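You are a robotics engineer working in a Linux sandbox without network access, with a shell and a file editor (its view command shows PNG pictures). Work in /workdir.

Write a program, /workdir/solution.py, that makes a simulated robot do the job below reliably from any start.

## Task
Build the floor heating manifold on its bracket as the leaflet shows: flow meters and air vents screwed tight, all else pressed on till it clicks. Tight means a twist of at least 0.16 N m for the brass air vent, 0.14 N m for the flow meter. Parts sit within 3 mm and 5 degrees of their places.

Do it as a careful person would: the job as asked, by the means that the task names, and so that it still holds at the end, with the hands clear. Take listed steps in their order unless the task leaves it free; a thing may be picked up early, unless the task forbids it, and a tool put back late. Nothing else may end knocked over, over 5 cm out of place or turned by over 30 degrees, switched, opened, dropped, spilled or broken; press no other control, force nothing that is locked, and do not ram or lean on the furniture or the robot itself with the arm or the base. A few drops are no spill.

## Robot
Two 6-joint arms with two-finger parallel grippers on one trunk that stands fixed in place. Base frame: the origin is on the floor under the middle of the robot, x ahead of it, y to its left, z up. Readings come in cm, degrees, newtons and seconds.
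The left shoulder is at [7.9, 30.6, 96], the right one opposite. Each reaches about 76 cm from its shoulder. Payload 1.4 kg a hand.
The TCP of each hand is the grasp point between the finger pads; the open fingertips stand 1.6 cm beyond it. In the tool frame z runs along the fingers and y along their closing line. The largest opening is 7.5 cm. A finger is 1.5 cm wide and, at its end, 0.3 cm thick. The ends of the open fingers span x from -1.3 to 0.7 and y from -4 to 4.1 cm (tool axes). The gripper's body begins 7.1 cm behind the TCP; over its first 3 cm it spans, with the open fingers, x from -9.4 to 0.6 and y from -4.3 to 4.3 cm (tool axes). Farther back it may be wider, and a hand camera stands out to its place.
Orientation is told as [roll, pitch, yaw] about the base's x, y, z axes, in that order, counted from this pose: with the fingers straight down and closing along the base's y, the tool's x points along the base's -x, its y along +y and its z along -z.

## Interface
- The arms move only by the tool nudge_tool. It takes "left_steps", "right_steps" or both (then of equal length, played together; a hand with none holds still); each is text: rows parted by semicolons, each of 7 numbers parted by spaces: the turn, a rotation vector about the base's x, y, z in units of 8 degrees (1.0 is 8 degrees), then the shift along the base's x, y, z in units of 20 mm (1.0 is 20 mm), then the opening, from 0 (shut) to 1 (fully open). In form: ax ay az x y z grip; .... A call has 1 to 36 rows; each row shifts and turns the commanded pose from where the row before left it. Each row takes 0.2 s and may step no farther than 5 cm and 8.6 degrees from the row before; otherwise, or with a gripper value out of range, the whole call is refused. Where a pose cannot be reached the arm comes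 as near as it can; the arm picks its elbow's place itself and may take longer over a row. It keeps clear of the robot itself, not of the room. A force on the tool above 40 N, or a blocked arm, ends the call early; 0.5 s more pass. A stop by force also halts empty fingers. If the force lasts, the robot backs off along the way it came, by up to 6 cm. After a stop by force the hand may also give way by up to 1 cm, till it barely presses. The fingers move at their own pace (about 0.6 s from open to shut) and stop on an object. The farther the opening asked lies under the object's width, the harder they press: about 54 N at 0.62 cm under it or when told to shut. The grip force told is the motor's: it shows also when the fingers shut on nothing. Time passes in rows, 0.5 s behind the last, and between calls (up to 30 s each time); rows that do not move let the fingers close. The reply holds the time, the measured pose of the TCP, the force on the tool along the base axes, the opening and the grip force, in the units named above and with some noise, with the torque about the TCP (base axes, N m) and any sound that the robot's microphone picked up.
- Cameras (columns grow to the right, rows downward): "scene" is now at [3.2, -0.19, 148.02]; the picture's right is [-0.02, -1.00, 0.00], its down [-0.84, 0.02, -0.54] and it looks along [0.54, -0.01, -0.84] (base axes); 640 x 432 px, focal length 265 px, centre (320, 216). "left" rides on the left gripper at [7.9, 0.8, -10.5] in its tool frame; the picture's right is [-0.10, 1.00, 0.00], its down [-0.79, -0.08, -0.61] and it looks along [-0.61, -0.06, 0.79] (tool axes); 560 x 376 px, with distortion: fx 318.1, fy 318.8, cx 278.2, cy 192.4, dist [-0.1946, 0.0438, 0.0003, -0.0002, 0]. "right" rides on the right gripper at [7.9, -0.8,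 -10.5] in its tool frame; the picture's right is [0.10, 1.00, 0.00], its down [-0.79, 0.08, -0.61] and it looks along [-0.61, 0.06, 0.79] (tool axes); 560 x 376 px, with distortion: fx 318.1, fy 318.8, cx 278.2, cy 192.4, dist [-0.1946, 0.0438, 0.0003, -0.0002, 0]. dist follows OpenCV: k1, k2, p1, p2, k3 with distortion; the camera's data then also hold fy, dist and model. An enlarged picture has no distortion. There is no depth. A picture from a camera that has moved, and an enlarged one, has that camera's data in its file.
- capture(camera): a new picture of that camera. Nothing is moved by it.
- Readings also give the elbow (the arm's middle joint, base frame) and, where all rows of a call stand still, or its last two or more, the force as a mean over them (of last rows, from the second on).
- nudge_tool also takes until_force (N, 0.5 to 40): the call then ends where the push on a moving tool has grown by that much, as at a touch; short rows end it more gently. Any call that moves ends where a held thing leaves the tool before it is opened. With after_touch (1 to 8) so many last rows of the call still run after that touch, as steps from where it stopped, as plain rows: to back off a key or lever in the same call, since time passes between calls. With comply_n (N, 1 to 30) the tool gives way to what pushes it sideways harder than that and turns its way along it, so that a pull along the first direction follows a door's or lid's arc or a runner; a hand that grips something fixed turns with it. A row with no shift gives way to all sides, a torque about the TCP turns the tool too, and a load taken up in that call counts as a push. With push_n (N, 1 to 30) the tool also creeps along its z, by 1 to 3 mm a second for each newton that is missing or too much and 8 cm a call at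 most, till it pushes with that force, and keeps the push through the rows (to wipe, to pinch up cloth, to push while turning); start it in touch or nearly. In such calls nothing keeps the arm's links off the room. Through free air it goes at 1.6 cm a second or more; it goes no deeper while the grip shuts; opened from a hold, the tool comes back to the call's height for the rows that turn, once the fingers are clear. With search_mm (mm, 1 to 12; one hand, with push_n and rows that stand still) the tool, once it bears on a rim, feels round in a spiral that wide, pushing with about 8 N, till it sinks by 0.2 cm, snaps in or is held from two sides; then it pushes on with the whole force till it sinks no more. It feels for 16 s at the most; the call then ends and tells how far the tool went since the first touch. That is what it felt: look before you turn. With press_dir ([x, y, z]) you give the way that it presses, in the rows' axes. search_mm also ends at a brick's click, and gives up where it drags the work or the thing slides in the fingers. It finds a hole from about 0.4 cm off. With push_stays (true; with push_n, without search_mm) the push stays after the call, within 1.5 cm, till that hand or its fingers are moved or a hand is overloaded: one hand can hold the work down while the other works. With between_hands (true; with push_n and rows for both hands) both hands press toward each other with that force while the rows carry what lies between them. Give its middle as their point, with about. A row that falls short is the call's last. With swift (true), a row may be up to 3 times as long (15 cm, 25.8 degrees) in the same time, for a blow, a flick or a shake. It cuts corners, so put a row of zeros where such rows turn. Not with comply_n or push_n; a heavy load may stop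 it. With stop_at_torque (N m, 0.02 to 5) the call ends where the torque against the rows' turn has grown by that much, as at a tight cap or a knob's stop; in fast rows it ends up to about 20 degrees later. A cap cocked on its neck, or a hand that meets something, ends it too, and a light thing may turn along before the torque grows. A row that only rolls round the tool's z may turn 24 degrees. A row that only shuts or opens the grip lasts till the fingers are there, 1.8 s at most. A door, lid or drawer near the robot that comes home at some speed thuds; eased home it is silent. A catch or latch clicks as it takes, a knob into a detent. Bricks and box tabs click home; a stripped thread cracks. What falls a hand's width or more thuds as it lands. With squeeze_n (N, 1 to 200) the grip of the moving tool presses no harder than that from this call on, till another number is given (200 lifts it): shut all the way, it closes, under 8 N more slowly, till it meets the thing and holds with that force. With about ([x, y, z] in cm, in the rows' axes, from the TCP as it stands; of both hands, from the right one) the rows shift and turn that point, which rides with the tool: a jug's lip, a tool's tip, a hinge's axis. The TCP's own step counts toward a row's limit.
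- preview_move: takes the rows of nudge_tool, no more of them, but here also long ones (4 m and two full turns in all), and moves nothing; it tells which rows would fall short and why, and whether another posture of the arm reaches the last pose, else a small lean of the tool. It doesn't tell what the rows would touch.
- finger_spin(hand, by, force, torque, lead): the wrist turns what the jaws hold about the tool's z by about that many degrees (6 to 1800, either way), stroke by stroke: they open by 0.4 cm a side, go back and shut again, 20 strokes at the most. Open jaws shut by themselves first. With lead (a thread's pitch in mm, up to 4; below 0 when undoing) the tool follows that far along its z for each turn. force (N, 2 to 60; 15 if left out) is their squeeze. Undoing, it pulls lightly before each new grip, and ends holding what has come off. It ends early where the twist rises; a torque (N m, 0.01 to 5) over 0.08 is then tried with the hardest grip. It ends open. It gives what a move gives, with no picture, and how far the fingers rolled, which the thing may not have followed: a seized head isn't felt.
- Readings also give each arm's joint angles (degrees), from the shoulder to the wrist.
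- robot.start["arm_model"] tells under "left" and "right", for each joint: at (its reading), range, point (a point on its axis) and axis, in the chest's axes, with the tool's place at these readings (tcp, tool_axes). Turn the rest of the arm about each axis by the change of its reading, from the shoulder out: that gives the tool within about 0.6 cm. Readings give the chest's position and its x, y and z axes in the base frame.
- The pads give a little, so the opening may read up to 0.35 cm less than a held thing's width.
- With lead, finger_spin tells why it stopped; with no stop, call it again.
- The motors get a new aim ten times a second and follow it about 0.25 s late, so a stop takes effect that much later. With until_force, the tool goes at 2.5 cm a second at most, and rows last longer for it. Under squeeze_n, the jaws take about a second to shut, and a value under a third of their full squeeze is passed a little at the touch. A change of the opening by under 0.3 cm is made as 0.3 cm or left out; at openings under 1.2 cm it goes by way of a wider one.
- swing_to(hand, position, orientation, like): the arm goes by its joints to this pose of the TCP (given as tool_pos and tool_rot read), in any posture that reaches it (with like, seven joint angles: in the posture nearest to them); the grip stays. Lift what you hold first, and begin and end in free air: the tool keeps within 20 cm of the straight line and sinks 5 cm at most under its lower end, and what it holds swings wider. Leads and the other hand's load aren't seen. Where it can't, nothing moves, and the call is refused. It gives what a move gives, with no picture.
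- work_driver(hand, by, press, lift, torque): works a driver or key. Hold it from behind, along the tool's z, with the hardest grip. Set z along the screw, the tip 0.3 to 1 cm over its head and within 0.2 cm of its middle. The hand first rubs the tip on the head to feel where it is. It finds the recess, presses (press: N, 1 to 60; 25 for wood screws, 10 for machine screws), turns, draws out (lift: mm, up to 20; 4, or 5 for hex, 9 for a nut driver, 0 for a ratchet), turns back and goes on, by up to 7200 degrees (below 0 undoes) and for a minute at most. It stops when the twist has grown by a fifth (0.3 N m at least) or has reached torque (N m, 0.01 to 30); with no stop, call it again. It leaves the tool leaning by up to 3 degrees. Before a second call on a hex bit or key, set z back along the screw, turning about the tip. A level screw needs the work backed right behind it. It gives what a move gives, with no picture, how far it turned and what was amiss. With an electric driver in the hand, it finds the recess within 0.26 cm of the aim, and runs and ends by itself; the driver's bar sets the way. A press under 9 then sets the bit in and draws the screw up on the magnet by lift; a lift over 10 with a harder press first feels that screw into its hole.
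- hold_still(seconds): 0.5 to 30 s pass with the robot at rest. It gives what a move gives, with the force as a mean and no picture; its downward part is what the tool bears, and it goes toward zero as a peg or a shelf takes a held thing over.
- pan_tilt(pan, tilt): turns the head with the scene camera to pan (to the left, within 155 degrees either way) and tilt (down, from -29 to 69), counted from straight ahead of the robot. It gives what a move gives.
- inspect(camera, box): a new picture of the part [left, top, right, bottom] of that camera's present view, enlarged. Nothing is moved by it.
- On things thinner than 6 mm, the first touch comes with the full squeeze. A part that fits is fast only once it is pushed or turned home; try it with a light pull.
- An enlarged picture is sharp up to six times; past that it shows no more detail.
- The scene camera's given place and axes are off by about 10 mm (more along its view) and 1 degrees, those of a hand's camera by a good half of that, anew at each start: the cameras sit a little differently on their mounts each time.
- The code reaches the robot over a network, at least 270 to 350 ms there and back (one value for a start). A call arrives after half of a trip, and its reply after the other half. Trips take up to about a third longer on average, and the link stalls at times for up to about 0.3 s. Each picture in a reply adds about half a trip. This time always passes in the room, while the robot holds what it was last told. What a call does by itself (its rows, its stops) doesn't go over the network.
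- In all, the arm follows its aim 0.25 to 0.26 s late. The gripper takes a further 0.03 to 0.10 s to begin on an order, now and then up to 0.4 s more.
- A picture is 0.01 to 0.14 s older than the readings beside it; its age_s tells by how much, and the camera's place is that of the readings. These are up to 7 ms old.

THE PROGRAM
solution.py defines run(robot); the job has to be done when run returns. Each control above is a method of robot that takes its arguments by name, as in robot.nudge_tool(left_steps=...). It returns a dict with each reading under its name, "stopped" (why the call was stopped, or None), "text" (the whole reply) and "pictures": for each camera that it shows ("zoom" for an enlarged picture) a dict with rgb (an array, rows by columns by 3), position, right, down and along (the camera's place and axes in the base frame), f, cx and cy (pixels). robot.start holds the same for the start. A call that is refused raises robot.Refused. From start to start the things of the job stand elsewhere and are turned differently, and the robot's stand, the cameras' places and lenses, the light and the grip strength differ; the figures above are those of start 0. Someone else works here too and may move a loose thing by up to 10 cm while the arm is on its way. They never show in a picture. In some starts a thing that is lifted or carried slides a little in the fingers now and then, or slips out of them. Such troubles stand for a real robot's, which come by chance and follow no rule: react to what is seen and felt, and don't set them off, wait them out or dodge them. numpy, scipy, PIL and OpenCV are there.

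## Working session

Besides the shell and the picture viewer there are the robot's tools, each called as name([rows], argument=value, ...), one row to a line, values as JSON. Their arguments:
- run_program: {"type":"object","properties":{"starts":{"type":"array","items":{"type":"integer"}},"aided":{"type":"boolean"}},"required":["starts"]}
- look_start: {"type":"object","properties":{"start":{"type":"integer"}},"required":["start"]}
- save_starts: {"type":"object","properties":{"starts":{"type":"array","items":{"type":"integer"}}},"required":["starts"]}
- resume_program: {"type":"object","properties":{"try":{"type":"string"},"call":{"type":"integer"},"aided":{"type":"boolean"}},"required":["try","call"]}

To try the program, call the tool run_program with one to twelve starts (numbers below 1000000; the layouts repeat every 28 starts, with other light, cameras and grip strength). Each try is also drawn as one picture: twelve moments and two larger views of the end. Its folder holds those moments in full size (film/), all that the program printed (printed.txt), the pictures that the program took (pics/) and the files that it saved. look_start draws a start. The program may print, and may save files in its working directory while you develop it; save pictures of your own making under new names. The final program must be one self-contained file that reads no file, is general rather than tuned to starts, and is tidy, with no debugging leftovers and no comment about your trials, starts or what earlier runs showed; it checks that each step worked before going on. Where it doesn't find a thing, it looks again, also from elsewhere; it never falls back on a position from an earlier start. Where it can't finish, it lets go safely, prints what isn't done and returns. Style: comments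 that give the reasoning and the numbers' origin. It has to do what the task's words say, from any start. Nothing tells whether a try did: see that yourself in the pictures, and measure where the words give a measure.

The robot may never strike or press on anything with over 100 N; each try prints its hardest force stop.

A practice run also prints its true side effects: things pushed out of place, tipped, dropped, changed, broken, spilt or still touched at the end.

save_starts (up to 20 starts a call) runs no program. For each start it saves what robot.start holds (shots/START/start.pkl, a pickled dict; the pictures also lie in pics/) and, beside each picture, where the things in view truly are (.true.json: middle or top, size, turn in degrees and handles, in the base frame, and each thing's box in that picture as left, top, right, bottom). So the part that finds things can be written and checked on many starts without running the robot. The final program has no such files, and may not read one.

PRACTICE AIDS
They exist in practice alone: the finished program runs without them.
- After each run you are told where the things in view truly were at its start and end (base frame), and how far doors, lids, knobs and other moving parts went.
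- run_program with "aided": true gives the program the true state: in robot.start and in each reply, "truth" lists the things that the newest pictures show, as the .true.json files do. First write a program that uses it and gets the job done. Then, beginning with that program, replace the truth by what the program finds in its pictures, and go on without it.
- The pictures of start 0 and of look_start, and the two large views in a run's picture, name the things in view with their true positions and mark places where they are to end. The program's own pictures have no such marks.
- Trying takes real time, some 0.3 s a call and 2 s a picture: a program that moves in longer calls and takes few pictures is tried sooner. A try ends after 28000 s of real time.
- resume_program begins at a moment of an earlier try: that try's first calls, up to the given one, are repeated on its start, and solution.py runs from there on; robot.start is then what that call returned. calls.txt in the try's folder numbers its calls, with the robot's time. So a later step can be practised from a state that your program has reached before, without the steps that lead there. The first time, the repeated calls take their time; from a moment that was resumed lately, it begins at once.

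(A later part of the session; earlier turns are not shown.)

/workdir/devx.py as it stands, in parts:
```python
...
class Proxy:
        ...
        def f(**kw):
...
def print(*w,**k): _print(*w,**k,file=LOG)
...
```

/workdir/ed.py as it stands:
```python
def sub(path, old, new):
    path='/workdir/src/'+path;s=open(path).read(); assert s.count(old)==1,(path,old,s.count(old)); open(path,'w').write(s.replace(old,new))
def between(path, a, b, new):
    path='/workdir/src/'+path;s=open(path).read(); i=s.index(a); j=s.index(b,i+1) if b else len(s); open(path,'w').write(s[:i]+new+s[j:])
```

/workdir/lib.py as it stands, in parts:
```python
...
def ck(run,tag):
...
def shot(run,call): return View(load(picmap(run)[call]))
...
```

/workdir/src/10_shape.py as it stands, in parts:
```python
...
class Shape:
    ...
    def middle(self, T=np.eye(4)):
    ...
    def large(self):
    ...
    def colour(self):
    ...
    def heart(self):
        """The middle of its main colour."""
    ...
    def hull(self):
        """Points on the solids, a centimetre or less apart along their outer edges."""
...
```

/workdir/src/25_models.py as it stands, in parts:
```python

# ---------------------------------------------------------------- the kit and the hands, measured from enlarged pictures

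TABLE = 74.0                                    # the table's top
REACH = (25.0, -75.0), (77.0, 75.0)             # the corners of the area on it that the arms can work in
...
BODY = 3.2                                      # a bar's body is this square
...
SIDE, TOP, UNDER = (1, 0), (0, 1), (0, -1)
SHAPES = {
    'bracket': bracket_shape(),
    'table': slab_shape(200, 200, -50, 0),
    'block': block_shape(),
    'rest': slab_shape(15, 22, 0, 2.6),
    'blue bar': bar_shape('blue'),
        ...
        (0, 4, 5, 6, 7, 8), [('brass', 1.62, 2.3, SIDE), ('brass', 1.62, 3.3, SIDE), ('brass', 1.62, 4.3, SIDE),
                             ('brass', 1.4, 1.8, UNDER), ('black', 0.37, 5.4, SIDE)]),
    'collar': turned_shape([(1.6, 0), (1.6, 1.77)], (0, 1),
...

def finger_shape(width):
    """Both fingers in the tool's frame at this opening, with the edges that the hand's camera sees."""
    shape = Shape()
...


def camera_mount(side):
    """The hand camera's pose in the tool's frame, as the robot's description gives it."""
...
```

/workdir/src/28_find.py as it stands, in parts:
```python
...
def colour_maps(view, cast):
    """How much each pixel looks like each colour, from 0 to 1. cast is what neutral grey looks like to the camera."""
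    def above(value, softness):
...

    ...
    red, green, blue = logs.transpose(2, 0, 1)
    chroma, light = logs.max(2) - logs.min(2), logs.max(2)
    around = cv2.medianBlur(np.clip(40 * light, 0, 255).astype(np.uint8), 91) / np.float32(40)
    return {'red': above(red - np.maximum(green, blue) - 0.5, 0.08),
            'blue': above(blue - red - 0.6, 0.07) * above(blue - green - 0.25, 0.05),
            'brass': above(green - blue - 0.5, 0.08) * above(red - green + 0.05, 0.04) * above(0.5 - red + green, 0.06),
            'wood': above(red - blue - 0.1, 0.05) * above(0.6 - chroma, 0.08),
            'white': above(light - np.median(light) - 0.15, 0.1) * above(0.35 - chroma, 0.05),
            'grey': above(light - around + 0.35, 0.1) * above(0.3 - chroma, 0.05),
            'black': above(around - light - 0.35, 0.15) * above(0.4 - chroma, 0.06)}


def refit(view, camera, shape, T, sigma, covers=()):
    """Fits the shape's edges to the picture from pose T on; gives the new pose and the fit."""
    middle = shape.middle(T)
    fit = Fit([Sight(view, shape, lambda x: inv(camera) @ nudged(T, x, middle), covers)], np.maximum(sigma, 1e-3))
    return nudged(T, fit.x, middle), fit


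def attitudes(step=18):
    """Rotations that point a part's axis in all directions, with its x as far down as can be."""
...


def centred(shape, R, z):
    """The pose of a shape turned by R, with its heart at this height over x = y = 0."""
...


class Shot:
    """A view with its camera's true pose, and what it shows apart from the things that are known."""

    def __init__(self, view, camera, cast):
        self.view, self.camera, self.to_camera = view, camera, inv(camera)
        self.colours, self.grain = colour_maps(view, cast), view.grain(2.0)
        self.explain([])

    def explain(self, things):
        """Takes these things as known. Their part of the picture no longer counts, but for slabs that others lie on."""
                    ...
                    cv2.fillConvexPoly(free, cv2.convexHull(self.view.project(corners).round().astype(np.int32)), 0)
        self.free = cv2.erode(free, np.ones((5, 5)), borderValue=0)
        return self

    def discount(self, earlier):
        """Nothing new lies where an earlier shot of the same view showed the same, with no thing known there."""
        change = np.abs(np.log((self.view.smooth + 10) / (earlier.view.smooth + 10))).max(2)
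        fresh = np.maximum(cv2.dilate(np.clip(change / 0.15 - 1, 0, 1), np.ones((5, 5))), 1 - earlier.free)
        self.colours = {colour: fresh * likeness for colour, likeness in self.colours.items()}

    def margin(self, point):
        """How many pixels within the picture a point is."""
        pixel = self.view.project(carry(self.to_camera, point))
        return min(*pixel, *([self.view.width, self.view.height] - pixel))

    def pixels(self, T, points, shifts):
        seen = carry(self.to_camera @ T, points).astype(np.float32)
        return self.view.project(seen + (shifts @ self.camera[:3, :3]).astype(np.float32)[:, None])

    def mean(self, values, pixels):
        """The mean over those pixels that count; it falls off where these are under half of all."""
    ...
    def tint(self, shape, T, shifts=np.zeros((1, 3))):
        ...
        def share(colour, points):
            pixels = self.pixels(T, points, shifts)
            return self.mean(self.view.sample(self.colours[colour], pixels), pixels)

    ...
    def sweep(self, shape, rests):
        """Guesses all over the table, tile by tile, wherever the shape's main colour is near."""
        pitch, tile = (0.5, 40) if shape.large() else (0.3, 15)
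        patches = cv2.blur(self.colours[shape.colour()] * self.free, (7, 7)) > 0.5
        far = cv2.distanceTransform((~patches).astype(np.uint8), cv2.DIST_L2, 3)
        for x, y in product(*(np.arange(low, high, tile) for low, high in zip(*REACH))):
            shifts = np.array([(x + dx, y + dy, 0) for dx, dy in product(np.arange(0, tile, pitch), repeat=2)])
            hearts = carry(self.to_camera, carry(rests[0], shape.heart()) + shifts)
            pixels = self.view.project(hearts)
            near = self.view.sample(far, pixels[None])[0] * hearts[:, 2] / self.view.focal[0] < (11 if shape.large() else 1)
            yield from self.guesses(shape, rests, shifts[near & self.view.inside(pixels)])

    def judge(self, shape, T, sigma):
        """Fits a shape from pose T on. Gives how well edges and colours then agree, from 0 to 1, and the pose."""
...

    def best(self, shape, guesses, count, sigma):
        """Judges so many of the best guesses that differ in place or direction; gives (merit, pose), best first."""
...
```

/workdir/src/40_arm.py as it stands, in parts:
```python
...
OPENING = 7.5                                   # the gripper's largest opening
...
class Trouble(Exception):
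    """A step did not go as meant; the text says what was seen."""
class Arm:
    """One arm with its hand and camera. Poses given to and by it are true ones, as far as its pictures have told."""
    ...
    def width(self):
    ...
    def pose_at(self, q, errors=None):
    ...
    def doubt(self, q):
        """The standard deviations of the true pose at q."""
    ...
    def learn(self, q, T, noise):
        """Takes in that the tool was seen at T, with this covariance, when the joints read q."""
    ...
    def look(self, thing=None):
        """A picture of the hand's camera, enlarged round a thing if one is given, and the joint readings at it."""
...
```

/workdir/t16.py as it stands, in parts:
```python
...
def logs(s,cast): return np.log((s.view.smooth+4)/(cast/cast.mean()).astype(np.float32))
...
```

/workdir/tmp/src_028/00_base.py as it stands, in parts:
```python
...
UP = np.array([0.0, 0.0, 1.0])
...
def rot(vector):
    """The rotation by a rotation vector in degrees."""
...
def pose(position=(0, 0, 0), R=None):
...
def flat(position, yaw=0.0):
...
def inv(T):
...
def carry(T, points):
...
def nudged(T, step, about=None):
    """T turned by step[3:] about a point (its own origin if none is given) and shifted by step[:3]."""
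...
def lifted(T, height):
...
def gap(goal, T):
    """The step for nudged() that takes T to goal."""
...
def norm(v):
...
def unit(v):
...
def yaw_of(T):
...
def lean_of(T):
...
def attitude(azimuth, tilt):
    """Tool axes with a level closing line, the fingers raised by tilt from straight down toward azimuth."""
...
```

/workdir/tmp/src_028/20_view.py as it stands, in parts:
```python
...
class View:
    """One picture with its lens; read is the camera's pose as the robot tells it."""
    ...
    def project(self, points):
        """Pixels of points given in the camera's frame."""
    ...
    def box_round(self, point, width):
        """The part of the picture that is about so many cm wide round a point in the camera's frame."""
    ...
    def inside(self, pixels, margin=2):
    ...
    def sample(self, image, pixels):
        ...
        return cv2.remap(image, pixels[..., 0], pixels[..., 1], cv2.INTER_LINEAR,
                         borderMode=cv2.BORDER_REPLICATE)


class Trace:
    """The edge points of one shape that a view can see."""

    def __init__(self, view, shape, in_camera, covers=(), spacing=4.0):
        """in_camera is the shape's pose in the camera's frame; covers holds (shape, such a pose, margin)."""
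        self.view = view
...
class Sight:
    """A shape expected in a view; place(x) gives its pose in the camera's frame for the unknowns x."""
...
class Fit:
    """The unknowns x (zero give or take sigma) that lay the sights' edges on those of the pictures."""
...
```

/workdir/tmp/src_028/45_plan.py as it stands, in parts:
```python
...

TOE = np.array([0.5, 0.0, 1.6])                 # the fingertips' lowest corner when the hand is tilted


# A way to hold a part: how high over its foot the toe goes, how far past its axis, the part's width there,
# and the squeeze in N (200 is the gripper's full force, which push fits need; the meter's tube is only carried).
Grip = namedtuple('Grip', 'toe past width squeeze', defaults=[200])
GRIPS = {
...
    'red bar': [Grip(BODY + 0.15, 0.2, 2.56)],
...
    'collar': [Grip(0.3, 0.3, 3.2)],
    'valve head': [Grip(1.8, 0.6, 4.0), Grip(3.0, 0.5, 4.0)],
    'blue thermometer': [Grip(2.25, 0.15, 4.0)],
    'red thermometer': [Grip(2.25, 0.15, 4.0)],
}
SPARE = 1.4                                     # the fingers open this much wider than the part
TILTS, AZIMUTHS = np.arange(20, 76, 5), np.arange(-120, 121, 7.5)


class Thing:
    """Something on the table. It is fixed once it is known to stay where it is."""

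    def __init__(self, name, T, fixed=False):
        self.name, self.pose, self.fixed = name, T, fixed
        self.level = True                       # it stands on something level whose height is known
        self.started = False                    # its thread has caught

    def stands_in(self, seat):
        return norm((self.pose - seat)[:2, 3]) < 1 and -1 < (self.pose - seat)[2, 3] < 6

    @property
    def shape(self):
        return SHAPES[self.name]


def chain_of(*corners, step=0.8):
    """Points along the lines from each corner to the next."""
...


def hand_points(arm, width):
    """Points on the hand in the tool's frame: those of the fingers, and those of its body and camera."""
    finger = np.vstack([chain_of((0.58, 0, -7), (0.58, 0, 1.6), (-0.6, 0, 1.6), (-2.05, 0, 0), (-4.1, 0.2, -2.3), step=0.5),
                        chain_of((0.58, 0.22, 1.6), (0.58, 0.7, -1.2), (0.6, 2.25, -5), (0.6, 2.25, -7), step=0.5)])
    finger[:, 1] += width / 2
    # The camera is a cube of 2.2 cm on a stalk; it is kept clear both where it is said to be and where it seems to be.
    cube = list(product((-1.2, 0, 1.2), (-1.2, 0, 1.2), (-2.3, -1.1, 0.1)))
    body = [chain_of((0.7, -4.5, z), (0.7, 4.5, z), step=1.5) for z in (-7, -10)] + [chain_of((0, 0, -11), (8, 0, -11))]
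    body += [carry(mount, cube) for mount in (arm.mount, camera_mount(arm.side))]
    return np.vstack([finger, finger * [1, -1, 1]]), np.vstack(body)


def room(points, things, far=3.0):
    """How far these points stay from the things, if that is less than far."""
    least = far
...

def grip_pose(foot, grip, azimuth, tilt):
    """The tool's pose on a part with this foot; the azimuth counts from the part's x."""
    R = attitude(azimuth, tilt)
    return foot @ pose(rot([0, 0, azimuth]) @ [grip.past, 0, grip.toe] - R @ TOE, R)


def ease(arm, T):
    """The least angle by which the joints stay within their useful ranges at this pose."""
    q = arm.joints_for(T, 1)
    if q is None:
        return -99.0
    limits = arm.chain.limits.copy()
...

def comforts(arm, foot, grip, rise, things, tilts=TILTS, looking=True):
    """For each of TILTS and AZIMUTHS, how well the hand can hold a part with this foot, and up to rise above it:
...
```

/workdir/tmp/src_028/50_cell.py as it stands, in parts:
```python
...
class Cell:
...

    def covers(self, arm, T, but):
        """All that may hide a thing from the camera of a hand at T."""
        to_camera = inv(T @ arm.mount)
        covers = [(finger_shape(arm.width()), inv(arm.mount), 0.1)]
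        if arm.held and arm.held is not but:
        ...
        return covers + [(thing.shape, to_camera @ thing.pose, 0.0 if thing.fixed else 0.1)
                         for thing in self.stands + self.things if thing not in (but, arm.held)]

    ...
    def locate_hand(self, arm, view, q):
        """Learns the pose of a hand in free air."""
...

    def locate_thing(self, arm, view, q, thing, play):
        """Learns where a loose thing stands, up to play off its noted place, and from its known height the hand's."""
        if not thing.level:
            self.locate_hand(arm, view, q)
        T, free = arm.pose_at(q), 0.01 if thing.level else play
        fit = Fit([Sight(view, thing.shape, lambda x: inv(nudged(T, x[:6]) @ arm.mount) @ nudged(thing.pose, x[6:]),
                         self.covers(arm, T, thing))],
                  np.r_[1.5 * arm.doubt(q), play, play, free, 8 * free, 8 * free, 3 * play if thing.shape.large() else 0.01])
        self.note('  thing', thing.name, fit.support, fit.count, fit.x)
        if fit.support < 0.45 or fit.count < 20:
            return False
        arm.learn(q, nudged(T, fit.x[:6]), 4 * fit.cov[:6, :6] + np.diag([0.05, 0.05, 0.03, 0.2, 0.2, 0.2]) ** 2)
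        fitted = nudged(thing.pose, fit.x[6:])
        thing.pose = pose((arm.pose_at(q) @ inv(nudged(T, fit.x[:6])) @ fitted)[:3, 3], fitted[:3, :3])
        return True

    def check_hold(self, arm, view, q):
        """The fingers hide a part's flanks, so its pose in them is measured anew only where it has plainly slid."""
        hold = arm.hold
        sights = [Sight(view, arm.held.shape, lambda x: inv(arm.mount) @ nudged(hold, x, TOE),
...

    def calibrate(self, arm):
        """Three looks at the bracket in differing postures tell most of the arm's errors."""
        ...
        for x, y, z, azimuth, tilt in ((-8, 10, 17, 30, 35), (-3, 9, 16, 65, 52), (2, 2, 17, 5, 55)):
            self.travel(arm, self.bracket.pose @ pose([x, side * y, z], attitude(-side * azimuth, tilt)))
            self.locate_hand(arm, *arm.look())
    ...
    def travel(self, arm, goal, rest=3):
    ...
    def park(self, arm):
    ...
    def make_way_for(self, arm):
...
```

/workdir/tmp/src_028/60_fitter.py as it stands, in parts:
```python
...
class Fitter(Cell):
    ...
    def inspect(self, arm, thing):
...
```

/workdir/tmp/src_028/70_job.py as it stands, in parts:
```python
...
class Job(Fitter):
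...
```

```bash
cd /workdir; python - <<'E'
from ed import *
between('28_find.py',"    chroma, light = logs","def refit(",'''    chroma, light = logs.max(2) - logs.min(2), logs.max(2)
    around = cv2.medianBlur(np.clip(40 * light, 0, 255).astype(np.uint8), 91) / np.float32(40)
    bright = light - np.median(light)
    # In these logarithms the table is greener, and wood yellower, than white or grey parts by about 0.1.
    neutral = above(0.3 - chroma, 0.05) * above(blue - green + 0.04, 0.025)
    yellow = above(green - blue - 0.5, 0.08) + above(green - blue - 0.15, 0.04) * above(bright - 0.55, 0.06)    # or glare
    return {'red': above(red - np.maximum(green, blue) - 0.5, 0.08),
            'blue': above(blue - red - 0.6, 0.07) * above(blue - green - 0.25, 0.05),
            'brass': np.minimum(yellow, 1) * above(red - green + 0.08, 0.04) * above(0.5 - red + green, 0.06),
            'wood': above(red - blue - 0.1, 0.05) * above(0.6 - chroma, 0.08),
            'white': np.maximum(neutral * above(bright + 0.35, 0.1), above(0.3 - chroma, 0.05) * above(bright - 0.5, 0.1)),
            'grey': neutral * above(bright + 0.8, 0.1),
            'black': above(around - light - 0.4, 0.15) * above(0.55 - chroma, 0.08) * above(red - green + 0.1, 0.04)}


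''')
sub('25_models.py',"('brass', 1.4, 1.8, UNDER), ('black', 0.37, 5.4, SIDE)]),","('brass', 1.4, 1.8, UNDER), ('brass', 1.1, 5.0, TOP)]),")
sub('28_find.py',"< (11 if shape.large() else 1)","< reach")
sub('28_find.py',"        for x, y in product(*(np.arange(low","        reach = np.linalg.norm(np.array(shape.spots[shape.colour()])[:, :3] - shape.heart(), axis=1).mean() + 0.3\n        for x, y in product(*(np.arange(low")
E
export OMP_NUM_THREADS=1 OPENBLAS_NUM_THREADS=1; (timeout 500 python -u t12.py 0 3 7 9 & timeout 500 python -u t12.py 10 12 14 17; wait); (timeout 500 python -u t13.py 3 7 9 & timeout 500 python -u t13.py 10 12 14; wait)
```

```text
10 17s 0.79 (block x0.43) 0.74 (blue b x0.33) 0.74 (red ba x0.22) 0.68 0.66 0.59 (flow m x0.17) 0.83 0.59 (air ve x0.35) 0.83 0.80 0.72 (collar x0.21) 0.72 0.70 0.68 (valve  x0.22) (blue t x0.00) 0.15! (red th x0.13)
0 18s 0.86 (block x0.43) 0.82 (blue b x0.37) 0.76 (red ba x0.44) 0.70 0.67 0.62 (flow m x0.18) 0.84 0.80 (air ve x0.28) 0.85 0.84 0.74 (collar x0.22) 0.74 0.71 0.69 (valve  x0.21) (blue t x0.00) 0.14! (red th x0.13)
12 17s 0.81 (block x0.00) 0.76 (blue b x0.37) 0.78 (red ba x0.43) 0.71 0.66 0.66 (flow m x0.14) 0.82 0.75 (air ve x0.28) 0.82 0.80 0.80 (collar x0.26) 0.78 0.77 0.75 (valve  x0.19) (blue t x0.00) 0.25! (red th x0.17)
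3 19s 0.70 (block x0.35) 0.66 (blue b x0.35) 0.68 (red ba x0.33) 0.65 0.59 0.56 (flow m x0.21) 0.80 0.76 (air ve x0.31) 0.75 0.73 0.72 (collar x0.24) 0.67 0.65 0.63 (valve  x0.16) (blue t x0.00) 0.14! (red th x0.12)
14 19s 0.86 (block x0.00) 0.73 (blue b x0.31) 0.71 (red ba x0.45) 0.63 0.56 0.52 (flow m x0.16) 0.86 0.75 (air ve x0.29) 0.85 0.84 0.75 (collar x0.21) 0.74 0.72 0.71 (valve  x0.18) (blue t x0.00) 0.17! (red th x0.15)
7 20s 0.82 (block x0.00) 0.73 (blue b x0.40) 0.69 (red ba x0.47) 0.67 0.57 0.46 (flow m x0.18) 0.82 0.74 (air ve x0.31) 0.83 0.81 0.74 (collar x0.19) 0.68 0.67 0.64 (valve  x0.17) (blue t x0.00) 0.16! (red th x0.12)
17 18s 0.80 (block x0.00) 0.77 (blue b x0.22) 0.63 (red ba x0.33) 0.66 0.66 0.65 (flow m x0.13) 0.79 0.78 (air ve x0.29) 0.82 0.81 0.77 (collar x0.21) 0.74 0.74 0.64 (valve  x0.21) (blue t x0.00) 0.24! (red th x0.16)
9 18s 0.81 (block x0.00) 0.73 (blue b x0.34) 0.71 (red ba x0.34) 0.68 0.67 0.61 (flow m x0.13) 0.71 0.64 (air ve x0.27) 0.79 0.75 0.74 (collar x0.17) 0.75 0.74 0.71 (valve  x0.19) (blue t x0.00) 0.15! (red th x0.14)
3 20s V air vent 0.33 False |  meter 0.41 e0.6 46/134 |  meter 0.24 e0.8 112/98 | x meter 0.24 e17.8 27/98 | r vent 0.64 e0.3 7/0 | xr vent 0.34 e2.0 112/0 | collar 0.83 e0.2 89/90 | collar 0.55 e1.8 121/0 | xcollar 0.47 e0.1 2/0 | e head 0.62 e0.0 0/0 | e head 0.58 e0.2 86/90 | xe head 0.35 e1.8 45/0
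10 25s  meter 0.55 e0.1 96/96 |  meter 0.29 e11.9 66/96 | x meter 0.28 e2.3 56/96 | r vent 0.56 e0.3 6/0 | xr vent 0.48 e1.5 117/0 | collar 0.86 e0.1 179/180 | collar 0.81 e0.0 1/180 | xcollar 0.53 e19.0 38/180 | e head 0.57 e0.0 93/90 | e head 0.56 e0.0 92/90 | xe head 0.33 e7.2 112/90 | ometer 0.77 e0.1 3/0 | xometer 0.27 e1.8 59/0
7 21s V red bar 0.32 False |  meter 0.69 e0.3 66/0 |  meter 0.56 e0.0 99/98 | x meter 0.31 e5.2 37/0 | r vent 0.62 e1.1 100/90 | xr vent 0.44 e3.0 111/90 | collar 0.88 e0.1 1/0 | collar 0.87 e0.3 35/32 | xcollar 0.28 e2.4 100/0 | e head 0.68 e0.0 0/0 | e head 0.47 e0.2 179/180 | xe head 0.31 e0.6 155/0 | ometer 0.70 e0.1 48/48 | xometer 0.51 e1.9 133/48
12 17s V blue bar 0.47 False |  meter 0.66 e0.1 3/0 |  meter 0.56 e0.0 98/98 | x meter 0.35 e1.8 49/0 | r vent 0.70 e0.3 32/146 | xr vent 0.39 e1.2 164/146 | collar 0.90 e0.2 89/90 | e head 0.71 e0.1 89/90 | e head 0.33 e9.4 94/0 | xe head 0.26 e2.6 149/90
14 14s  meter 0.61 e0.0 97/98 |  meter 0.40 e0.5 139/98 | x meter 0.30 e1.4 33/0 | r vent 0.81 e0.2 5/0 | xr vent 0.47 e1.3 86/0 | collar 0.93 e0.3 2/0 | collar 0.91 e0.2 91/90 | xcollar 0.30 e1.7 75/90 | e head 0.70 e0.0 0/0 | xe head 0.35 e11.5 134/0 | ometer 0.73 e0.1 2/0 | xometer 0.00 e2.0 114/0
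9 19s  meter 0.55 e0.1 112/112 |  meter 0.28 e0.1 38/112 | x meter 0.25 e1.5 68/112 | r vent 0.80 e0.0 121/121 | collar 0.84 e0.2 3/0 | collar 0.81 e0.1 89/90 | xcollar 0.32 e16.7 138/0 | e head 0.58 e0.1 92/90 | xe head 0.29 e8.2 78/0 | ometer 0.62 e0.1 49/48 | xometer 0.05 e1.8 18/48
```

```bash
cd /workdir; python - <<'E'
from ed import *
# ---- finder
sub('28_find.py',"""            'wood': above(""","""            'green': above(green - red - 0.04, 0.02) * above(green - blue - 0.02, 0.02),
            'wood': above(""")
between('28_find.py',"def attitudes(","def centred",'''def attitudes(shape):
    """Rotations for all the ways in which a bar or a turned part may lie, close enough for a fit to start from."""
    if shape.large():
        return [rot([0, 0, yaw]) @ rot([0, roll, 0]) for yaw in range(30, 151, 4) for roll in range(-90, 91, 30)]
    return [rot([0, 0, yaw]) @ rot([0, lean, 0]) for lean in range(0, 181, 18)
            for yaw in np.linspace(0, 360, max(1, round(20 * np.sin(np.radians(lean)))), endpoint=False)]


def spun(T):
    """A turned part's pose, spun about its axis: x points ahead if it stands upright, and else as far down as can be."""
    yaw, lean = np.degrees(np.arctan2(T[1, 2], T[0, 2])), lean_of(T)
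    return pose(T[:3, 3], rot([0, 0, yaw]) @ rot([0, lean, 0]) @ rot([0, 0, -yaw if lean < 20 else 0]))


''')
between('28_find.py',"def centred","class Shot",'''def centred(shape, R, point):
    """The pose of a shape turned by R, with its heart at this point."""
    return pose(point, R) @ pose(-shape.heart())


def lattice(xs, ys):
    return np.array([(x, y, 0.0) for x, y in product(xs, ys)])


''')
sub('28_find.py',"        self.explain([])\n","        self.fresh = np.ones((view.height, view.width), np.float32)\n        self.explain([])\n")
between('28_find.py',"        fresh = np.maximum(cv2","    def margin(",'''        self.fresh = np.maximum(cv2.dilate(np.clip(change / 0.15 - 1, 0, 1), np.ones((5, 5))), 1 - earlier.free)

''')
sub('28_find.py',"self.mean(self.view.sample(self.colours[colour], pixels), pixels)","self.mean(self.view.sample(self.colours[colour], pixels) * self.view.sample(self.fresh, pixels), pixels)")
sub('28_find.py',"self.colours[shape.colour()] * self.free, (7, 7))","self.colours[shape.colour()] * self.free * self.fresh, (7, 7))")
sub('28_find.py',"np.array([(x + dx, y + dy, 0) for dx, dy in product(np.arange(0, tile, pitch), repeat=2)])","lattice(np.arange(x, x + tile, pitch), np.arange(y, y + tile, pitch))")
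between('28_find.py',"    def best(self",None,'''    def best(self, shape, guesses, count, sigma, alike=2):
        """Judges so many of the best guesses, with so many directions alike in place; gives (merit, pose), best first."""
        chosen = []
        for _, T in sorted(guesses, key=lambda guess: -guess[0]):
            close = [P for P in chosen if norm(shape.middle(P) - shape.middle(T)) < 2]
            if len(chosen) < count and len(close) < alike and all(P[:3, 2] @ T[:3, 2] < 0.85 for P in close):
                chosen.append(T)
        return sorted((self.judge(shape, T, sigma) for T in chosen), key=lambda found: -found[0])
''')
sub('28_find.py',"    def pixels(",'''    def colour_at(self, points):
        return self.view.sample(self.view.smooth, self.view.project(carry(self.to_camera, points))[None])[0]

    def pixels(''')
sub('28_find.py','''    def margin(self, point):
        """How many pixels within the picture a point is."""
        pixel = self.view.project(carry(self.to_camera, point))
        return min(*pixel, *([self.view.width, self.view.height] - pixel))
''','''    def margin(self, point):
        """How many pixels within the picture a point is."""
        pixel = self.view.project(carry(self.to_camera, point))
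        return min(*pixel, *([self.view.width, self.view.height] - pixel))

    def bare(self, points):
        """For each point on the table, how much the picture shows the table's own green there."""
        pixels = self.pixels(np.eye(4), points, np.zeros((1, 3)))
        return (self.view.sample(self.colours['green'], pixels) * self.view.sample(self.free, pixels))[0]
''')
between('28_find.py',"    def colour_at(","    def pixels(",'''    def table_colour(self):
        """The colour that the bare table has in this picture."""
        points = lattice(*(np.arange(low, high) for low, high in zip(*REACH))) + TABLE * UP
        pixels = self.view.project(carry(self.to_camera, points[self.bare(points) > 0.5]))
        return np.median(self.view.sample(self.view.smooth, pixels[None])[0], axis=0)

''')
E
python - <<'E'
from lib import *
# casts: head vs hands, table colour
for run in ['028_start%d'%s for s in (0,3,7,9,10,12,14,17)]:
    c=ck(run,'prep');D=pickle.load(open(f'runs/{run}/drops.pkl','rb'));s=Shot(shot(run,D[1]['call']),c.head,c.cast)
    t=s.table_colour();out=[run,'cast',np.log(c.cast/c.cast[1])[::2],'table',np.log(t/t[1])[::2]]
    for a in c.arms.values():
        v=a.first_view;m=v.rgb.reshape(-1,3).astype(float);g=m[np.argsort(m[:,0]/(m[:,1]+1)+(m[:,1]<40))[:len(m)//8]];g=np.median(g,0)
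        out+=[a.side,np.log(g/g[1])[::2]]
    print(*out)
E
python montage.py tmp/m.png 4 0.6 $(ls runs/028_start{0,3,7,9}/pics/000_{left,right}.png) 2>/dev/null || ls runs/028_start0/pics | head
```

```text
028_start0 cast [ 0.06 -0.11] table [-0.08 -0.21] left [-0.08 -0.2 ] right [-0.09 -0.19]
028_start3 cast [ 0.08 -0.14] table [-0.05 -0.23] left [-0.02 -0.29] right [-0.06 -0.22]
028_start7 cast [-0.01 -0.08] table [-0.16 -0.17] left [-0.13 -0.22] right [-0.18 -0.15]
028_start9 cast [ 0.1  -0.13] table [-0.03 -0.24] left [-0.02 -0.26] right [-0.05 -0.2 ]
028_start10 cast [ 0.03 -0.1 ] table [-0.11 -0.18] left [-0.1  -0.19] right [-0.06 -0.17]
028_start12 cast [ 0.12 -0.14] table [-0.   -0.25] left [-0.05 -0.24] right [ 0.   -0.23]
028_start14 cast [ 0.01 -0.09] table [-0.12 -0.19] left [-0.12 -0.19] right [-0.1  -0.18]
028_start17 cast [ 0.04 -0.18] table [-0.08 -0.28] left [-0.02 -0.32] right [-0.03 -0.25]
```

```bash
cd /workdir; python - <<'E'
from ed import *
between('28_find.py',"    def table_colour(","    def pixels(","")
sub('20_view.py',"class Trace:","class Trace:")
sub('20_view.py',"                         borderMode=cv2.BORDER_REPLICATE)\n",'''                         borderMode=cv2.BORDER_REPLICATE)

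    def median_colour(self, points):
        """The middling colour at those of these points, given in the camera's frame, that are in the picture."""
        pixels = self.project(points)
        pixels = pixels[self.inside(pixels) & (points[:, 2] > 2)]
        return np.median(self.sample(self.smooth, pixels[None])[0], axis=0) if len(pixels) > 20 else None
''')
# ---- things, grips, comfort
between('45_plan.py',"TOE = ","def chain_of",'''TOE = np.array([0.5, 0.0, 1.6])                 # the fingertips' lowest corner when the hand is tilted
PAD = np.array([0.0, 0.0, 1.0])                 # the middle of the pads' ends

# A way to hold a part: a point of the tool goes so high over its foot and so far past its axis. Then the part's
# width there, and the squeeze in N (200 is the gripper's full force, which push fits need).
Grip = namedtuple('Grip', 'height past width squeeze point frame', defaults=[200, TOE, np.eye(4)])
GRIPS = {
    'blue bar': [Grip(BODY + 0.7, 0.2, 2.66)],  # by the middle boss, above its hexagon: the body is out of reach
    'red bar': [Grip(BODY + 0.15, 0.2, 2.56)],
    'flow meter': [Grip(1.15, 0.3, 2.54, 28), Grip(3.0, 0.5, 1.6, 20), Grip(4.3, 0.5, 1.6, 20)],
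    'air vent': [Grip(2.1, 0.5, 3.24, 27), Grip(3.2, 0.4, 3.24, 27)],
    'collar': [Grip(0.3, 0.3, 3.2)],
    'valve head': [Grip(1.8, 0.6, 4.0), Grip(3.0, 0.5, 4.0)],
    'blue thermometer': [Grip(2.25, 0.15, 4.0)],
    'red thermometer': [Grip(2.25, 0.15, 4.0)],
}
SPARE = 1.4                                     # the fingers open this much wider than the part
TILTS, AZIMUTHS = np.arange(20, 91, 5), np.arange(-120, 121, 7.5)


class Thing:
    """Something on the table."""

    def __init__(self, name, T, level=False, shape=None):
        self.name, self.pose, self.shape = name, T, shape or SHAPES[name]
        self.level = level                      # it stands upright at a height that is known
        self.started = False                    # its thread has caught
        self.fixed = False                      # it is known to stay where it is

    def middle(self):
        return self.shape.middle(self.pose)

    def stands_in(self, seat):
        return norm((self.pose - seat)[:2, 3]) < 1 and -1 < (self.pose - seat)[2, 3] < 6 and lean_of(self.pose) < 25


''')
between('45_plan.py',"def hand_points","def room(",'''def hand_points(arm, width):
    """Points on the hand in the tool's frame: those of the fingers, and those of its body and camera."""
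    finger = np.vstack([chain_of((0.58, 0, -7), (0.58, 0, 1.6), (-0.6, 0, 1.6), (-2.05, 0, 0), (-4.1, 0.2, -2.3), step=0.5),
                        chain_of((0.58, 0.22, 1.6), (0.58, 0.7, -1.2), (0.6, 2.25, -5), (0.6, 2.25, -7), step=0.5),
                        chain_of((-4.1, 0.4, -2.3), (-7, 0.6, -4), (-9.4, 0.6, -4.6), (-9.4, 2.2, -7))])
    finger[:, 1] += width / 2
    # The camera is a cube of 2.2 cm on a stalk; it is kept clear both where it is said to be and where it seems to be.
    cube = list(product((-1.2, 0, 1.2), (-1.2, 0, 1.2), (-2.3, -1.1, 0.1)))
    body = [chain_of((x, -4.5, z), (x, 4.5, z), step=1.5) for x in (0.7, -9.4) for z in (-7, -10)]
    body += [chain_of((0, 0, -11), (8, 0, -11))] + [carry(mount, cube) for mount in (arm.mount, camera_mount(arm.side))]
    return np.vstack([finger, finger * [1, -1, 1]]), np.vstack(body)


''')
between('45_plan.py',"def grip_pose","def ease",'''def grip_pose(foot, grip, azimuth, tilt):
    """The tool's pose on a part with this foot; the azimuth counts from the part's x."""
    R = attitude(azimuth, tilt)
    return foot @ grip.frame @ pose(rot([0, 0, azimuth]) @ [grip.past, 0, grip.height] - R @ grip.point, R)


def opening_for(width):
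    return min(width + SPARE, OPENING)


''')
between('45_plan.py',"def comforts",None,'''def comforts(arm, foot, grip, rise, things, tilts=TILTS, azimuths=AZIMUTHS, looking=True):
    """For each tilt and azimuth, how well the hand can hold a part with this foot, and up to rise above it:
    1 with all the margins wished for, and 0 if not at all."""
    fingers, body = hand_points(arm, opening_for(grip.width))
    sight = chain_of(arm.mount[:3, 3], TOE, step=1.5)[:-2]
    things = [thing for thing in things if room(foot[None, :3, 3], [thing], 22) < 22]
    table = np.zeros((len(tilts), len(azimuths)))
    for i, j in np.ndindex(table.shape):
        T = grip_pose(foot, grip, azimuths[j], tilts[i])
        least = (carry(T, body)[:, 2].min() - TABLE - 0.3) / 1.5
        if least > 0:
            least = min(least, ease(arm, lifted(T, rise)) / 20)
        if least > 0:
            least = min(least, ease(arm, T) / 20, (room(carry(T, body), things) - 0.3) / 1.5)
        if least > 0:                           # the toe is meant to come close to what the part stands on
            least = min(least, (room(carry(T, fingers) + 0.4 * UP, things) - 0.2) / 0.4)
        if least > 0 and looking:
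            least = min(least, max(0.15, 0.3 + room(carry(T, sight), things)))
        table[i, j] = np.clip(least, 0, 1)
    return table
''')
# ---- cell
between('50_cell.py',"# ------","    def covers(",'''# ---------------------------------------------------------------- the robot at its table

TABLE_TOP = Thing('table', flat([55, 0, TABLE]))
PARKED = {'left': pose([28, 44, 100], attitude(30, 10)), 'right': pose([25, -48, 100], attitude(-40, 10))}


class Cell:
    """The arms and the known things: what the hands' cameras tell of them, and moves that keep clear."""

    def __init__(self, robot):
        self.robot, self.things = robot, []
        self.arms = {side: Arm(robot, side) for side in ('left', 'right')}

    def note(self, *words):
        pass

    def named(self, name, fixed=False):
        return [thing for thing in self.things if thing.name == name and thing.fixed == fixed]

    def obstacles(self, *but):
        return [TABLE_TOP] + [thing for thing in self.things if thing not in but]

    # ---- the hands' cameras

''')
sub('50_cell.py',"for thing in self.stands + self.things if thing not in (but, arm.held)]","for thing in self.things if thing not in (but, arm.held)]")
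between('50_cell.py',"    def locate_thing(","    def check_hold",'''    def locate_thing(self, arm, view, q, thing, play):
        """Learns where a loose thing is, up to play off its noted place. If its height is known, that tells the hand's."""
        if not thing.level:
            self.locate_hand(arm, view, q)
        T, middle, free = arm.pose_at(q), thing.middle(), 0.01 if thing.level else min(play, 0.5)
        fit = Fit([Sight(view, thing.shape, lambda x: inv(nudged(T, x[:6]) @ arm.mount) @ nudged(thing.pose, x[6:], middle),
                         self.covers(arm, T, thing))],
                  np.r_[1.5 * arm.doubt(q), play, play, free, 10 * free, 10 * free, 3 * play if thing.shape.large() else 10 * free])
        self.note('  thing', thing.name, fit.support, fit.count, fit.x)
        if fit.support < 0.45 or fit.count < 20:
            return False
        if thing.level:
            arm.learn(q, nudged(T, fit.x[:6]), 4 * fit.cov[:6, :6] + np.diag([0.05, 0.05, 0.03, 0.2, 0.2, 0.2]) ** 2)
        fitted = nudged(thing.pose, fit.x[6:], middle)
        seen = arm.pose_at(q) @ inv(nudged(T, fit.x[:6])) @ fitted
        thing.pose = pose(seen[:3, 3], fitted[:3, :3]) if thing.level else seen
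        return True

''')
sub('50_cell.py',"self.travel(arm, self.bracket.pose @ pose([x, side * y, z]","self.travel(arm, bracket @ pose([x, side * y, z]")
sub('50_cell.py',"def calibrate(self, arm):","def calibrate(self, arm, bracket):")
open('src/55_survey.py','w').write('''

# ---------------------------------------------------------------- finding what is on the table

# For each kind of thing, their number, and how high its origin stands above the table as delivered: on the bars'
# rest, or sunk in the drilled block. The plainest to see come first.
KIT = {'blue bar': (1, 2.6), 'red bar': (1, 2.6), 'block': (1, 0), 'blue thermometer': (1, 0.2), 'red thermometer': (1, 0.2),
       'valve head': (3, 0), 'air vent': (2, 1.4), 'collar': (3, 0), 'flow meter': (3, 1.4)}
SURE, LIKELY, FAINT = 0.5, 0.38, 0.2            # merits: things in plain view have 0.5 to 0.9, chance fits up to 0.45
ZONES = ((52, 24, TABLE), (52, -5, TABLE), (52, -34, TABLE))    # the middles of three pictures that cover the table


class Surveyor(Cell):
    """Finds things with the head's camera, and makes sure of the doubtful ones with a hand's."""

    def head_shot(self, point, width):
        """An enlarged picture round a point, about so many cm wide there."""
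        box = self.scene.box_round(carry(inv(self.head), point), width)
        return Shot(View(self.robot.inspect(camera='scene', box=box)['pictures']['zoom']), self.head, self.cast)

    def find_bracket(self):
        """The bracket on the level table is the datum: the head camera's pose is corrected to agree with it."""
        shape = SHAPES['bracket']
        rests = [centred(shape, rot([0, 0, yaw]), (TABLE + shape.heart()[2]) * UP) for yaw in range(-40, 41, 4)]
        for pan, y in ((-5, 0), (-5, 25), (-5, -25), (15, 30), (-25, -30)):
            self.robot.pan_tilt(pan=pan, tilt=55)
            self.scene = View(self.robot.capture(camera='scene')['pictures']['scene'])
            self.head, self.cast = self.scene.read, self.scene.rgb.reshape(-1, 3).mean(0)      # a room is grey on the whole
            shot = self.head_shot([55, y, TABLE], 62)
            found = shot.best(shape, shot.sweep(shape, rests), 3, [0.6, 0.6, 0.6, 0.5, 0.5, 3])
            self.note('bracket', [f[0] for f in found])
            if found and found[0][0] > LIKELY:
                break
        else:
            raise Trouble('the bracket is not in sight')
        _, seen = self.head_shot(shape.middle(found[0][1]), 40).judge(shape, found[0][1], [1, 1, 1, 0.7, 0.7, 1])
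        bracket = Thing('bracket', flat([*seen[:2, 3], TABLE], yaw_of(seen)))
        bracket.fixed = True
        self.head = bracket.pose @ inv(seen) @ self.head
        self.things, self.first_shots = [bracket], None
        return bracket.pose

    def occupant(self, name, seat, heights):
        """The part that stands in this seat at one of these heights, or None."""
        shape = SHAPES[name]
        shot = self.head_shot(shape.middle(seat), 44 if shape.large() else 22)
        shot.explain([thing for thing in self.things if thing.fixed], masked=False)
        merit, T = max((shot.judge(shape, lifted(seat, height), [0.15, 0.15, 0.3, 3, 3, 1]) for height in heights),
                       key=lambda found: found[0])
        self.note('occupant', name, merit, gap(T, seat))
        return Thing(name, T) if merit > LIKELY else None

    def missing(self, name):
        return KIT[name][0] - sum(thing.name == name for thing in self.things)

    def candidates(self, shots, name, rests, sigma):
        """Where things of this kind may be that are not known yet, as (merit, name, pose, shot), the best first."""
        shape, count = SHAPES[name], 2 * self.missing(name) + 4
        found = [(merit, name, T, shot) for shot in shots
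                 for merit, T in shot.explain(self.things).best(shape, shot.sweep(shape, rests), count, sigma)]
        return sorted(found, key=lambda candidate: -candidate[0])

    def vacant(self, thing):
        """Whether no known thing is where this one seems to be. Parts may stand in the slabs or seem to."""
        others = [other for other in self.things if thing.shape.slab or not other.shape.slab]
        points = carry(thing.pose, thing.shape.hull() / 2) if thing.shape.slab else thing.middle()[None]
        return room(points, others) > 0.3

    def find_upright(self, shots, name, level):
        """Adds the things of a kind that plainly stand as they were delivered."""
        shape = SHAPES[name]
        yaws = range(-45, 46, 3) if shape.slab else range(30, 151, 3) if shape.large() else [0]
        rests = [centred(shape, rot([0, 0, yaw]), (TABLE + KIT[name][1] + shape.heart()[2]) * UP) for yaw in yaws]
        for merit, _, T, _ in self.candidates(shots, name, rests, [0.3, 0.3, 0.05, 0.3, 0.3, 2]):
            thing = Thing(name, flat([*T[:2, 3], TABLE + KIT[name][1]], yaw_of(T)), level)
            if merit > (SURE if shape.large() else LIKELY) and self.missing(name) and self.vacant(thing):
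                self.things.append(thing)
                self.note('found', name, merit, T[:2, 3], yaw_of(T))

    def viewpoint(self, thing):
        """The arm and the pose of its hand from which the most of a thing is seen, if there is one."""
        views = []
        for arm, turn, tilt, distance in product(self.arms.values(), range(-50, 51, 25), (5, 20, 35), (10, 14, 19)):
            ahead = thing.middle() - arm.chain.points[0]
            R = attitude(np.degrees(np.arctan2(ahead[1], ahead[0])) + turn, tilt)
            T = pose(thing.middle() - distance * R @ arm.mount[:3, 2], R)
            if ease(arm, T) > 5 and room(carry(T, np.vstack(hand_points(arm, OPENING))), self.obstacles()) > 2.5:
                covers = self.covers(arm, T, thing, OPENING)
                seen = Trace(arm.first_view, thing.shape, inv(T @ arm.mount) @ thing.pose, covers).votes.sum()
                views.append((seen * (1 - 0.002 * abs(turn)), arm, T))
        return max(views, key=lambda view: view[0], default=(0, None, None))[1:]

    def hand_shot(self, thing):
        """A shot of a thing from close by, with the camera's colours matched to the head's on the bare table."""
        arm, T = self.viewpoint(thing)
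        if arm is None:
            return None
        self.make_way_for(arm)
        arm.opening = OPENING
        self.travel(arm, T)
        view, q = arm.look()
        self.locate_hand(arm, view, q)
        camera = arm.pose_at(q) @ arm.mount
        shot = Shot(view, camera, self.cast, [Thing('fingers', arm.pose_at(q), shape=finger_shape(arm.width()))])
        table = shot.explain(self.things).colour_at(self.bare)
        if table is not None:
            shot.colours = colour_maps(view, self.cast * table / self.green)
        return shot

    def examine(self, far, name, T):
        """One picture tells neither how far off a part is nor which way it points: a hand's adds that, or refutes it."""
        shape = SHAPES[name]
        near = self.hand_shot(Thing(name, T))
        if near is None:
            return
        heart, ticks = carry(T, shape.heart()), np.arange(-3, 4) * 0.3
        sideways = lattice(ticks, ticks)
        along = np.arange(-4, 4.1, 0.35)[:, None] * unit(heart - far.camera[:3, 3])
        along = (lattice(ticks[1:-1], ticks[1:-1])[:, None] + along).reshape(-1, 3)
        guesses = []
        for R in attitudes(shape):
            for first, P in far.guesses(shape, [centred(shape, R, heart)], sideways):
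                guesses += [(first * second, Q) for second, Q in near.guesses(shape, [P], along)]
        found = [(merit * far.judge(shape, P, [0.3, 0.3, 0, 1, 1, 1])[0], merit, P)
                 for merit, P in near.best(shape, guesses, 8, [0.3, 0.3, 0.6, 6, 6, 6], alike=6)]
        both, merit, T = max(found, key=lambda fit: fit[0], default=(0, 0, T))
        self.note('examined', name, both, merit, shape.middle(T), lean_of(T), [(round(f[0], 2), round(lean_of(f[2]))) for f in found])
        thing = Thing(name, T if shape.large() else spun(T))
        if merit > LIKELY - 0.05 and self.vacant(thing):
            # It must rest on something: what is left of a gap or an overlap is the cameras' error.
            over = room(carry(T, shape.hull()), [other for other in self.obstacles() if other.shape.slab])
            thing.pose = lifted(thing.pose, -over * (abs(over) < 0.6))
            self.things.append(thing)

    def search(self, shots):
        """Looks for the missing parts in these shots, however they lie, and examines the likeliest places."""
        found, tried = [], []
        for name in filter(self.missing, KIT):
            shape = SHAPES[name]
            rests = [centred(shape, R, (TABLE + (5 if shape.large() else 2.5)) * UP) for R in attitudes(shape)]
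            found += [] if shape.slab else self.candidates(shots, name, rests, [0.3, 0.3, 0.3, 6, 6, 6])
        for _, name, T, shot in sorted(found, key=lambda candidate: -candidate[0]):
            places = [place for kind, place in tried if kind == name]
            if self.missing(name) and len(places) < 3 + self.missing(name) and all(
                    norm(SHAPES[name].middle(T) - place) > 2.5 for place in places):
                merit, T = shot.explain(self.things).judge(SHAPES[name], T, [0.1, 0.1, 0, 1, 1, 1])
                self.note('candidate', name, merit, SHAPES[name].middle(T), lean_of(T))
                if merit > FAINT:
                    tried.append((name, SHAPES[name].middle(T)))
                    self.examine(shot, name, T)

    def survey(self, wanted=None):
        """Drops the loose things that are no longer seen where they were, and finds all that are missing. If that
        leaves no part of the wanted kind, the hands look over the table too."""
        for arm in self.arms.values():
            self.park(arm)
        shots, first = [self.head_shot(zone, 58) for zone in ZONES], self.first_shots is None
        for thing in [thing for thing in self.things if thing.name in KIT and not (thing.fixed or thing.started)]:
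            shot = max(shots, key=lambda shot: shot.margin(thing.middle()))
            shot.explain([other for other in self.things if other is not thing], masked=False)
            merit, T = shot.judge(thing.shape, thing.pose, [0.25, 0.25, 0, 1, 1, 1])
            if merit < (SURE if thing.shape.large() else LIKELY):
                self.things.remove(thing)
                self.note('gone', thing.name, merit, thing.pose[:2, 3])
            elif thing.level:
                thing.pose = flat([*T[:2, 3], thing.pose[2, 3]], yaw_of(T))
        for name in filter(self.missing, KIT):
            if first or SHAPES[name].large():
                self.find_upright(shots, name, level=first or SHAPES[name].slab)
        bars = self.named('blue bar') + self.named('red bar')
        if first and len(bars) == 2:            # their rest lies under them, for the most part hidden
            self.things.append(Thing('rest', flat([*(bars[0].pose + bars[1].pose)[:2, 3] / 2, TABLE], yaw_of(bars[0].pose))))
        spots = lattice(*map(np.arange, *REACH)) + TABLE * UP
        self.bare = spots[np.max([shot.explain(self.things).bare(spots) for shot in shots], axis=0) > 0.5]
        self.green = shots[1].colour_at(self.bare)
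        for shot, earlier in zip(shots, self.first_shots or ()):
            shot.discount(earlier)
        self.search(shots)
        self.first_shots = self.first_shots or [shot.explain(self.things) for shot in shots]
        for zone in ZONES:
            if wanted and not self.named(wanted):
                self.search(list(filter(None, [self.hand_shot(Thing(wanted, pose(zone) @ pose([5, 0, 3])))])))
''')
sub('50_cell.py','''    def covers(self, arm, T, but):
        """All that may hide a thing from the camera of a hand at T."""
        to_camera = inv(T @ arm.mount)
        covers = [(finger_shape(arm.width()), inv(arm.mount), 0.1)]''','''    def covers(self, arm, T, but, width=None):
        """All that may hide a thing from the camera of a hand at T."""
        to_camera = inv(T @ arm.mount)
        covers = [(finger_shape(width or arm.width()), inv(arm.mount), 0.1)]''')
sub('25_models.py',"def finger_shape(width):","@cache\ndef finger_shape(width):")
# Shot: own hand, masks, colours
between('20_view.py',"\n    def median_colour","\n\nclass Trace","")
sub('28_find.py',"    def __init__(self, view, camera, cast):\n        self.view, self.camera, self.to_camera = view, camera, inv(camera)","    def __init__(self, view, camera, cast, fingers=()):\n        self.view, self.camera, self.to_camera, self.fingers = view, camera, inv(camera), list(fingers)")
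between('28_find.py',"    def explain(self","        self.free = cv2.erode",'''    def explain(self, things, masked=True):
        """Takes these things as known: they hide what is behind them. If masked, nothing is sought in front of them
        either, but on the slabs."""
        self.covers = [(thing.shape, self.to_camera @ thing.pose, -0.05) for thing in self.fingers + things]
        free = np.ones((self.view.height, self.view.width), np.float32)
        for shape, in_camera, _ in self.covers if masked else ():
            for corners in (carry(in_camera, corners) for corners in shape.corners[shape.slab:]):
                if corners[:, 2].min() > 2:
                    cv2.fillConvexPoly(free, cv2.convexHull(self.view.project(corners).round().astype(np.int32)), 0)
''')
sub('28_find.py',"    def pixels(",'''    def colour_at(self, points):
        """The middling colour at those of these points that are in sight, if they are enough."""
        seen = carry(self.to_camera, points)
        pixels = self.view.project(seen)[None]
        keep = (self.view.sample(self.free, pixels)[0] > 0.5) & (seen[:, 2] > 2)
        return np.median(self.view.sample(self.view.smooth, pixels)[0][keep], axis=0) if keep.sum() > 20 else None

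    def pixels(''')
E
sed -n 1,10p src/55_survey.py >/dev/null; grep -n "grip.toe\|self.stands\|self.bracket\|head_view\|\.width + SPARE" src/*.py devx.py
```

```text
src/60_fitter.py:92:        arm.opening, arm.squeeze = grip.width + SPARE, 200
src/60_fitter.py:110:        hold[1, 3] -= carry(hold, [0, 0, grip.toe])[1]          # the fingers have centred it
src/60_fitter.py:268:        arm.hand(grip.width + SPARE)
src/60_fitter.py:277:        arm.opening = grip.width + SPARE
src/60_fitter.py:296:        self.release(arm, grip.width + SPARE)
src/70_job.py:28:        self.steps = steps(self.bracket.pose)
src/70_job.py:68:            self.release(first.arm, first.grip.width + SPARE)
src/70_job.py:94:            self.release(arm, plan.grip.width + SPARE)
```

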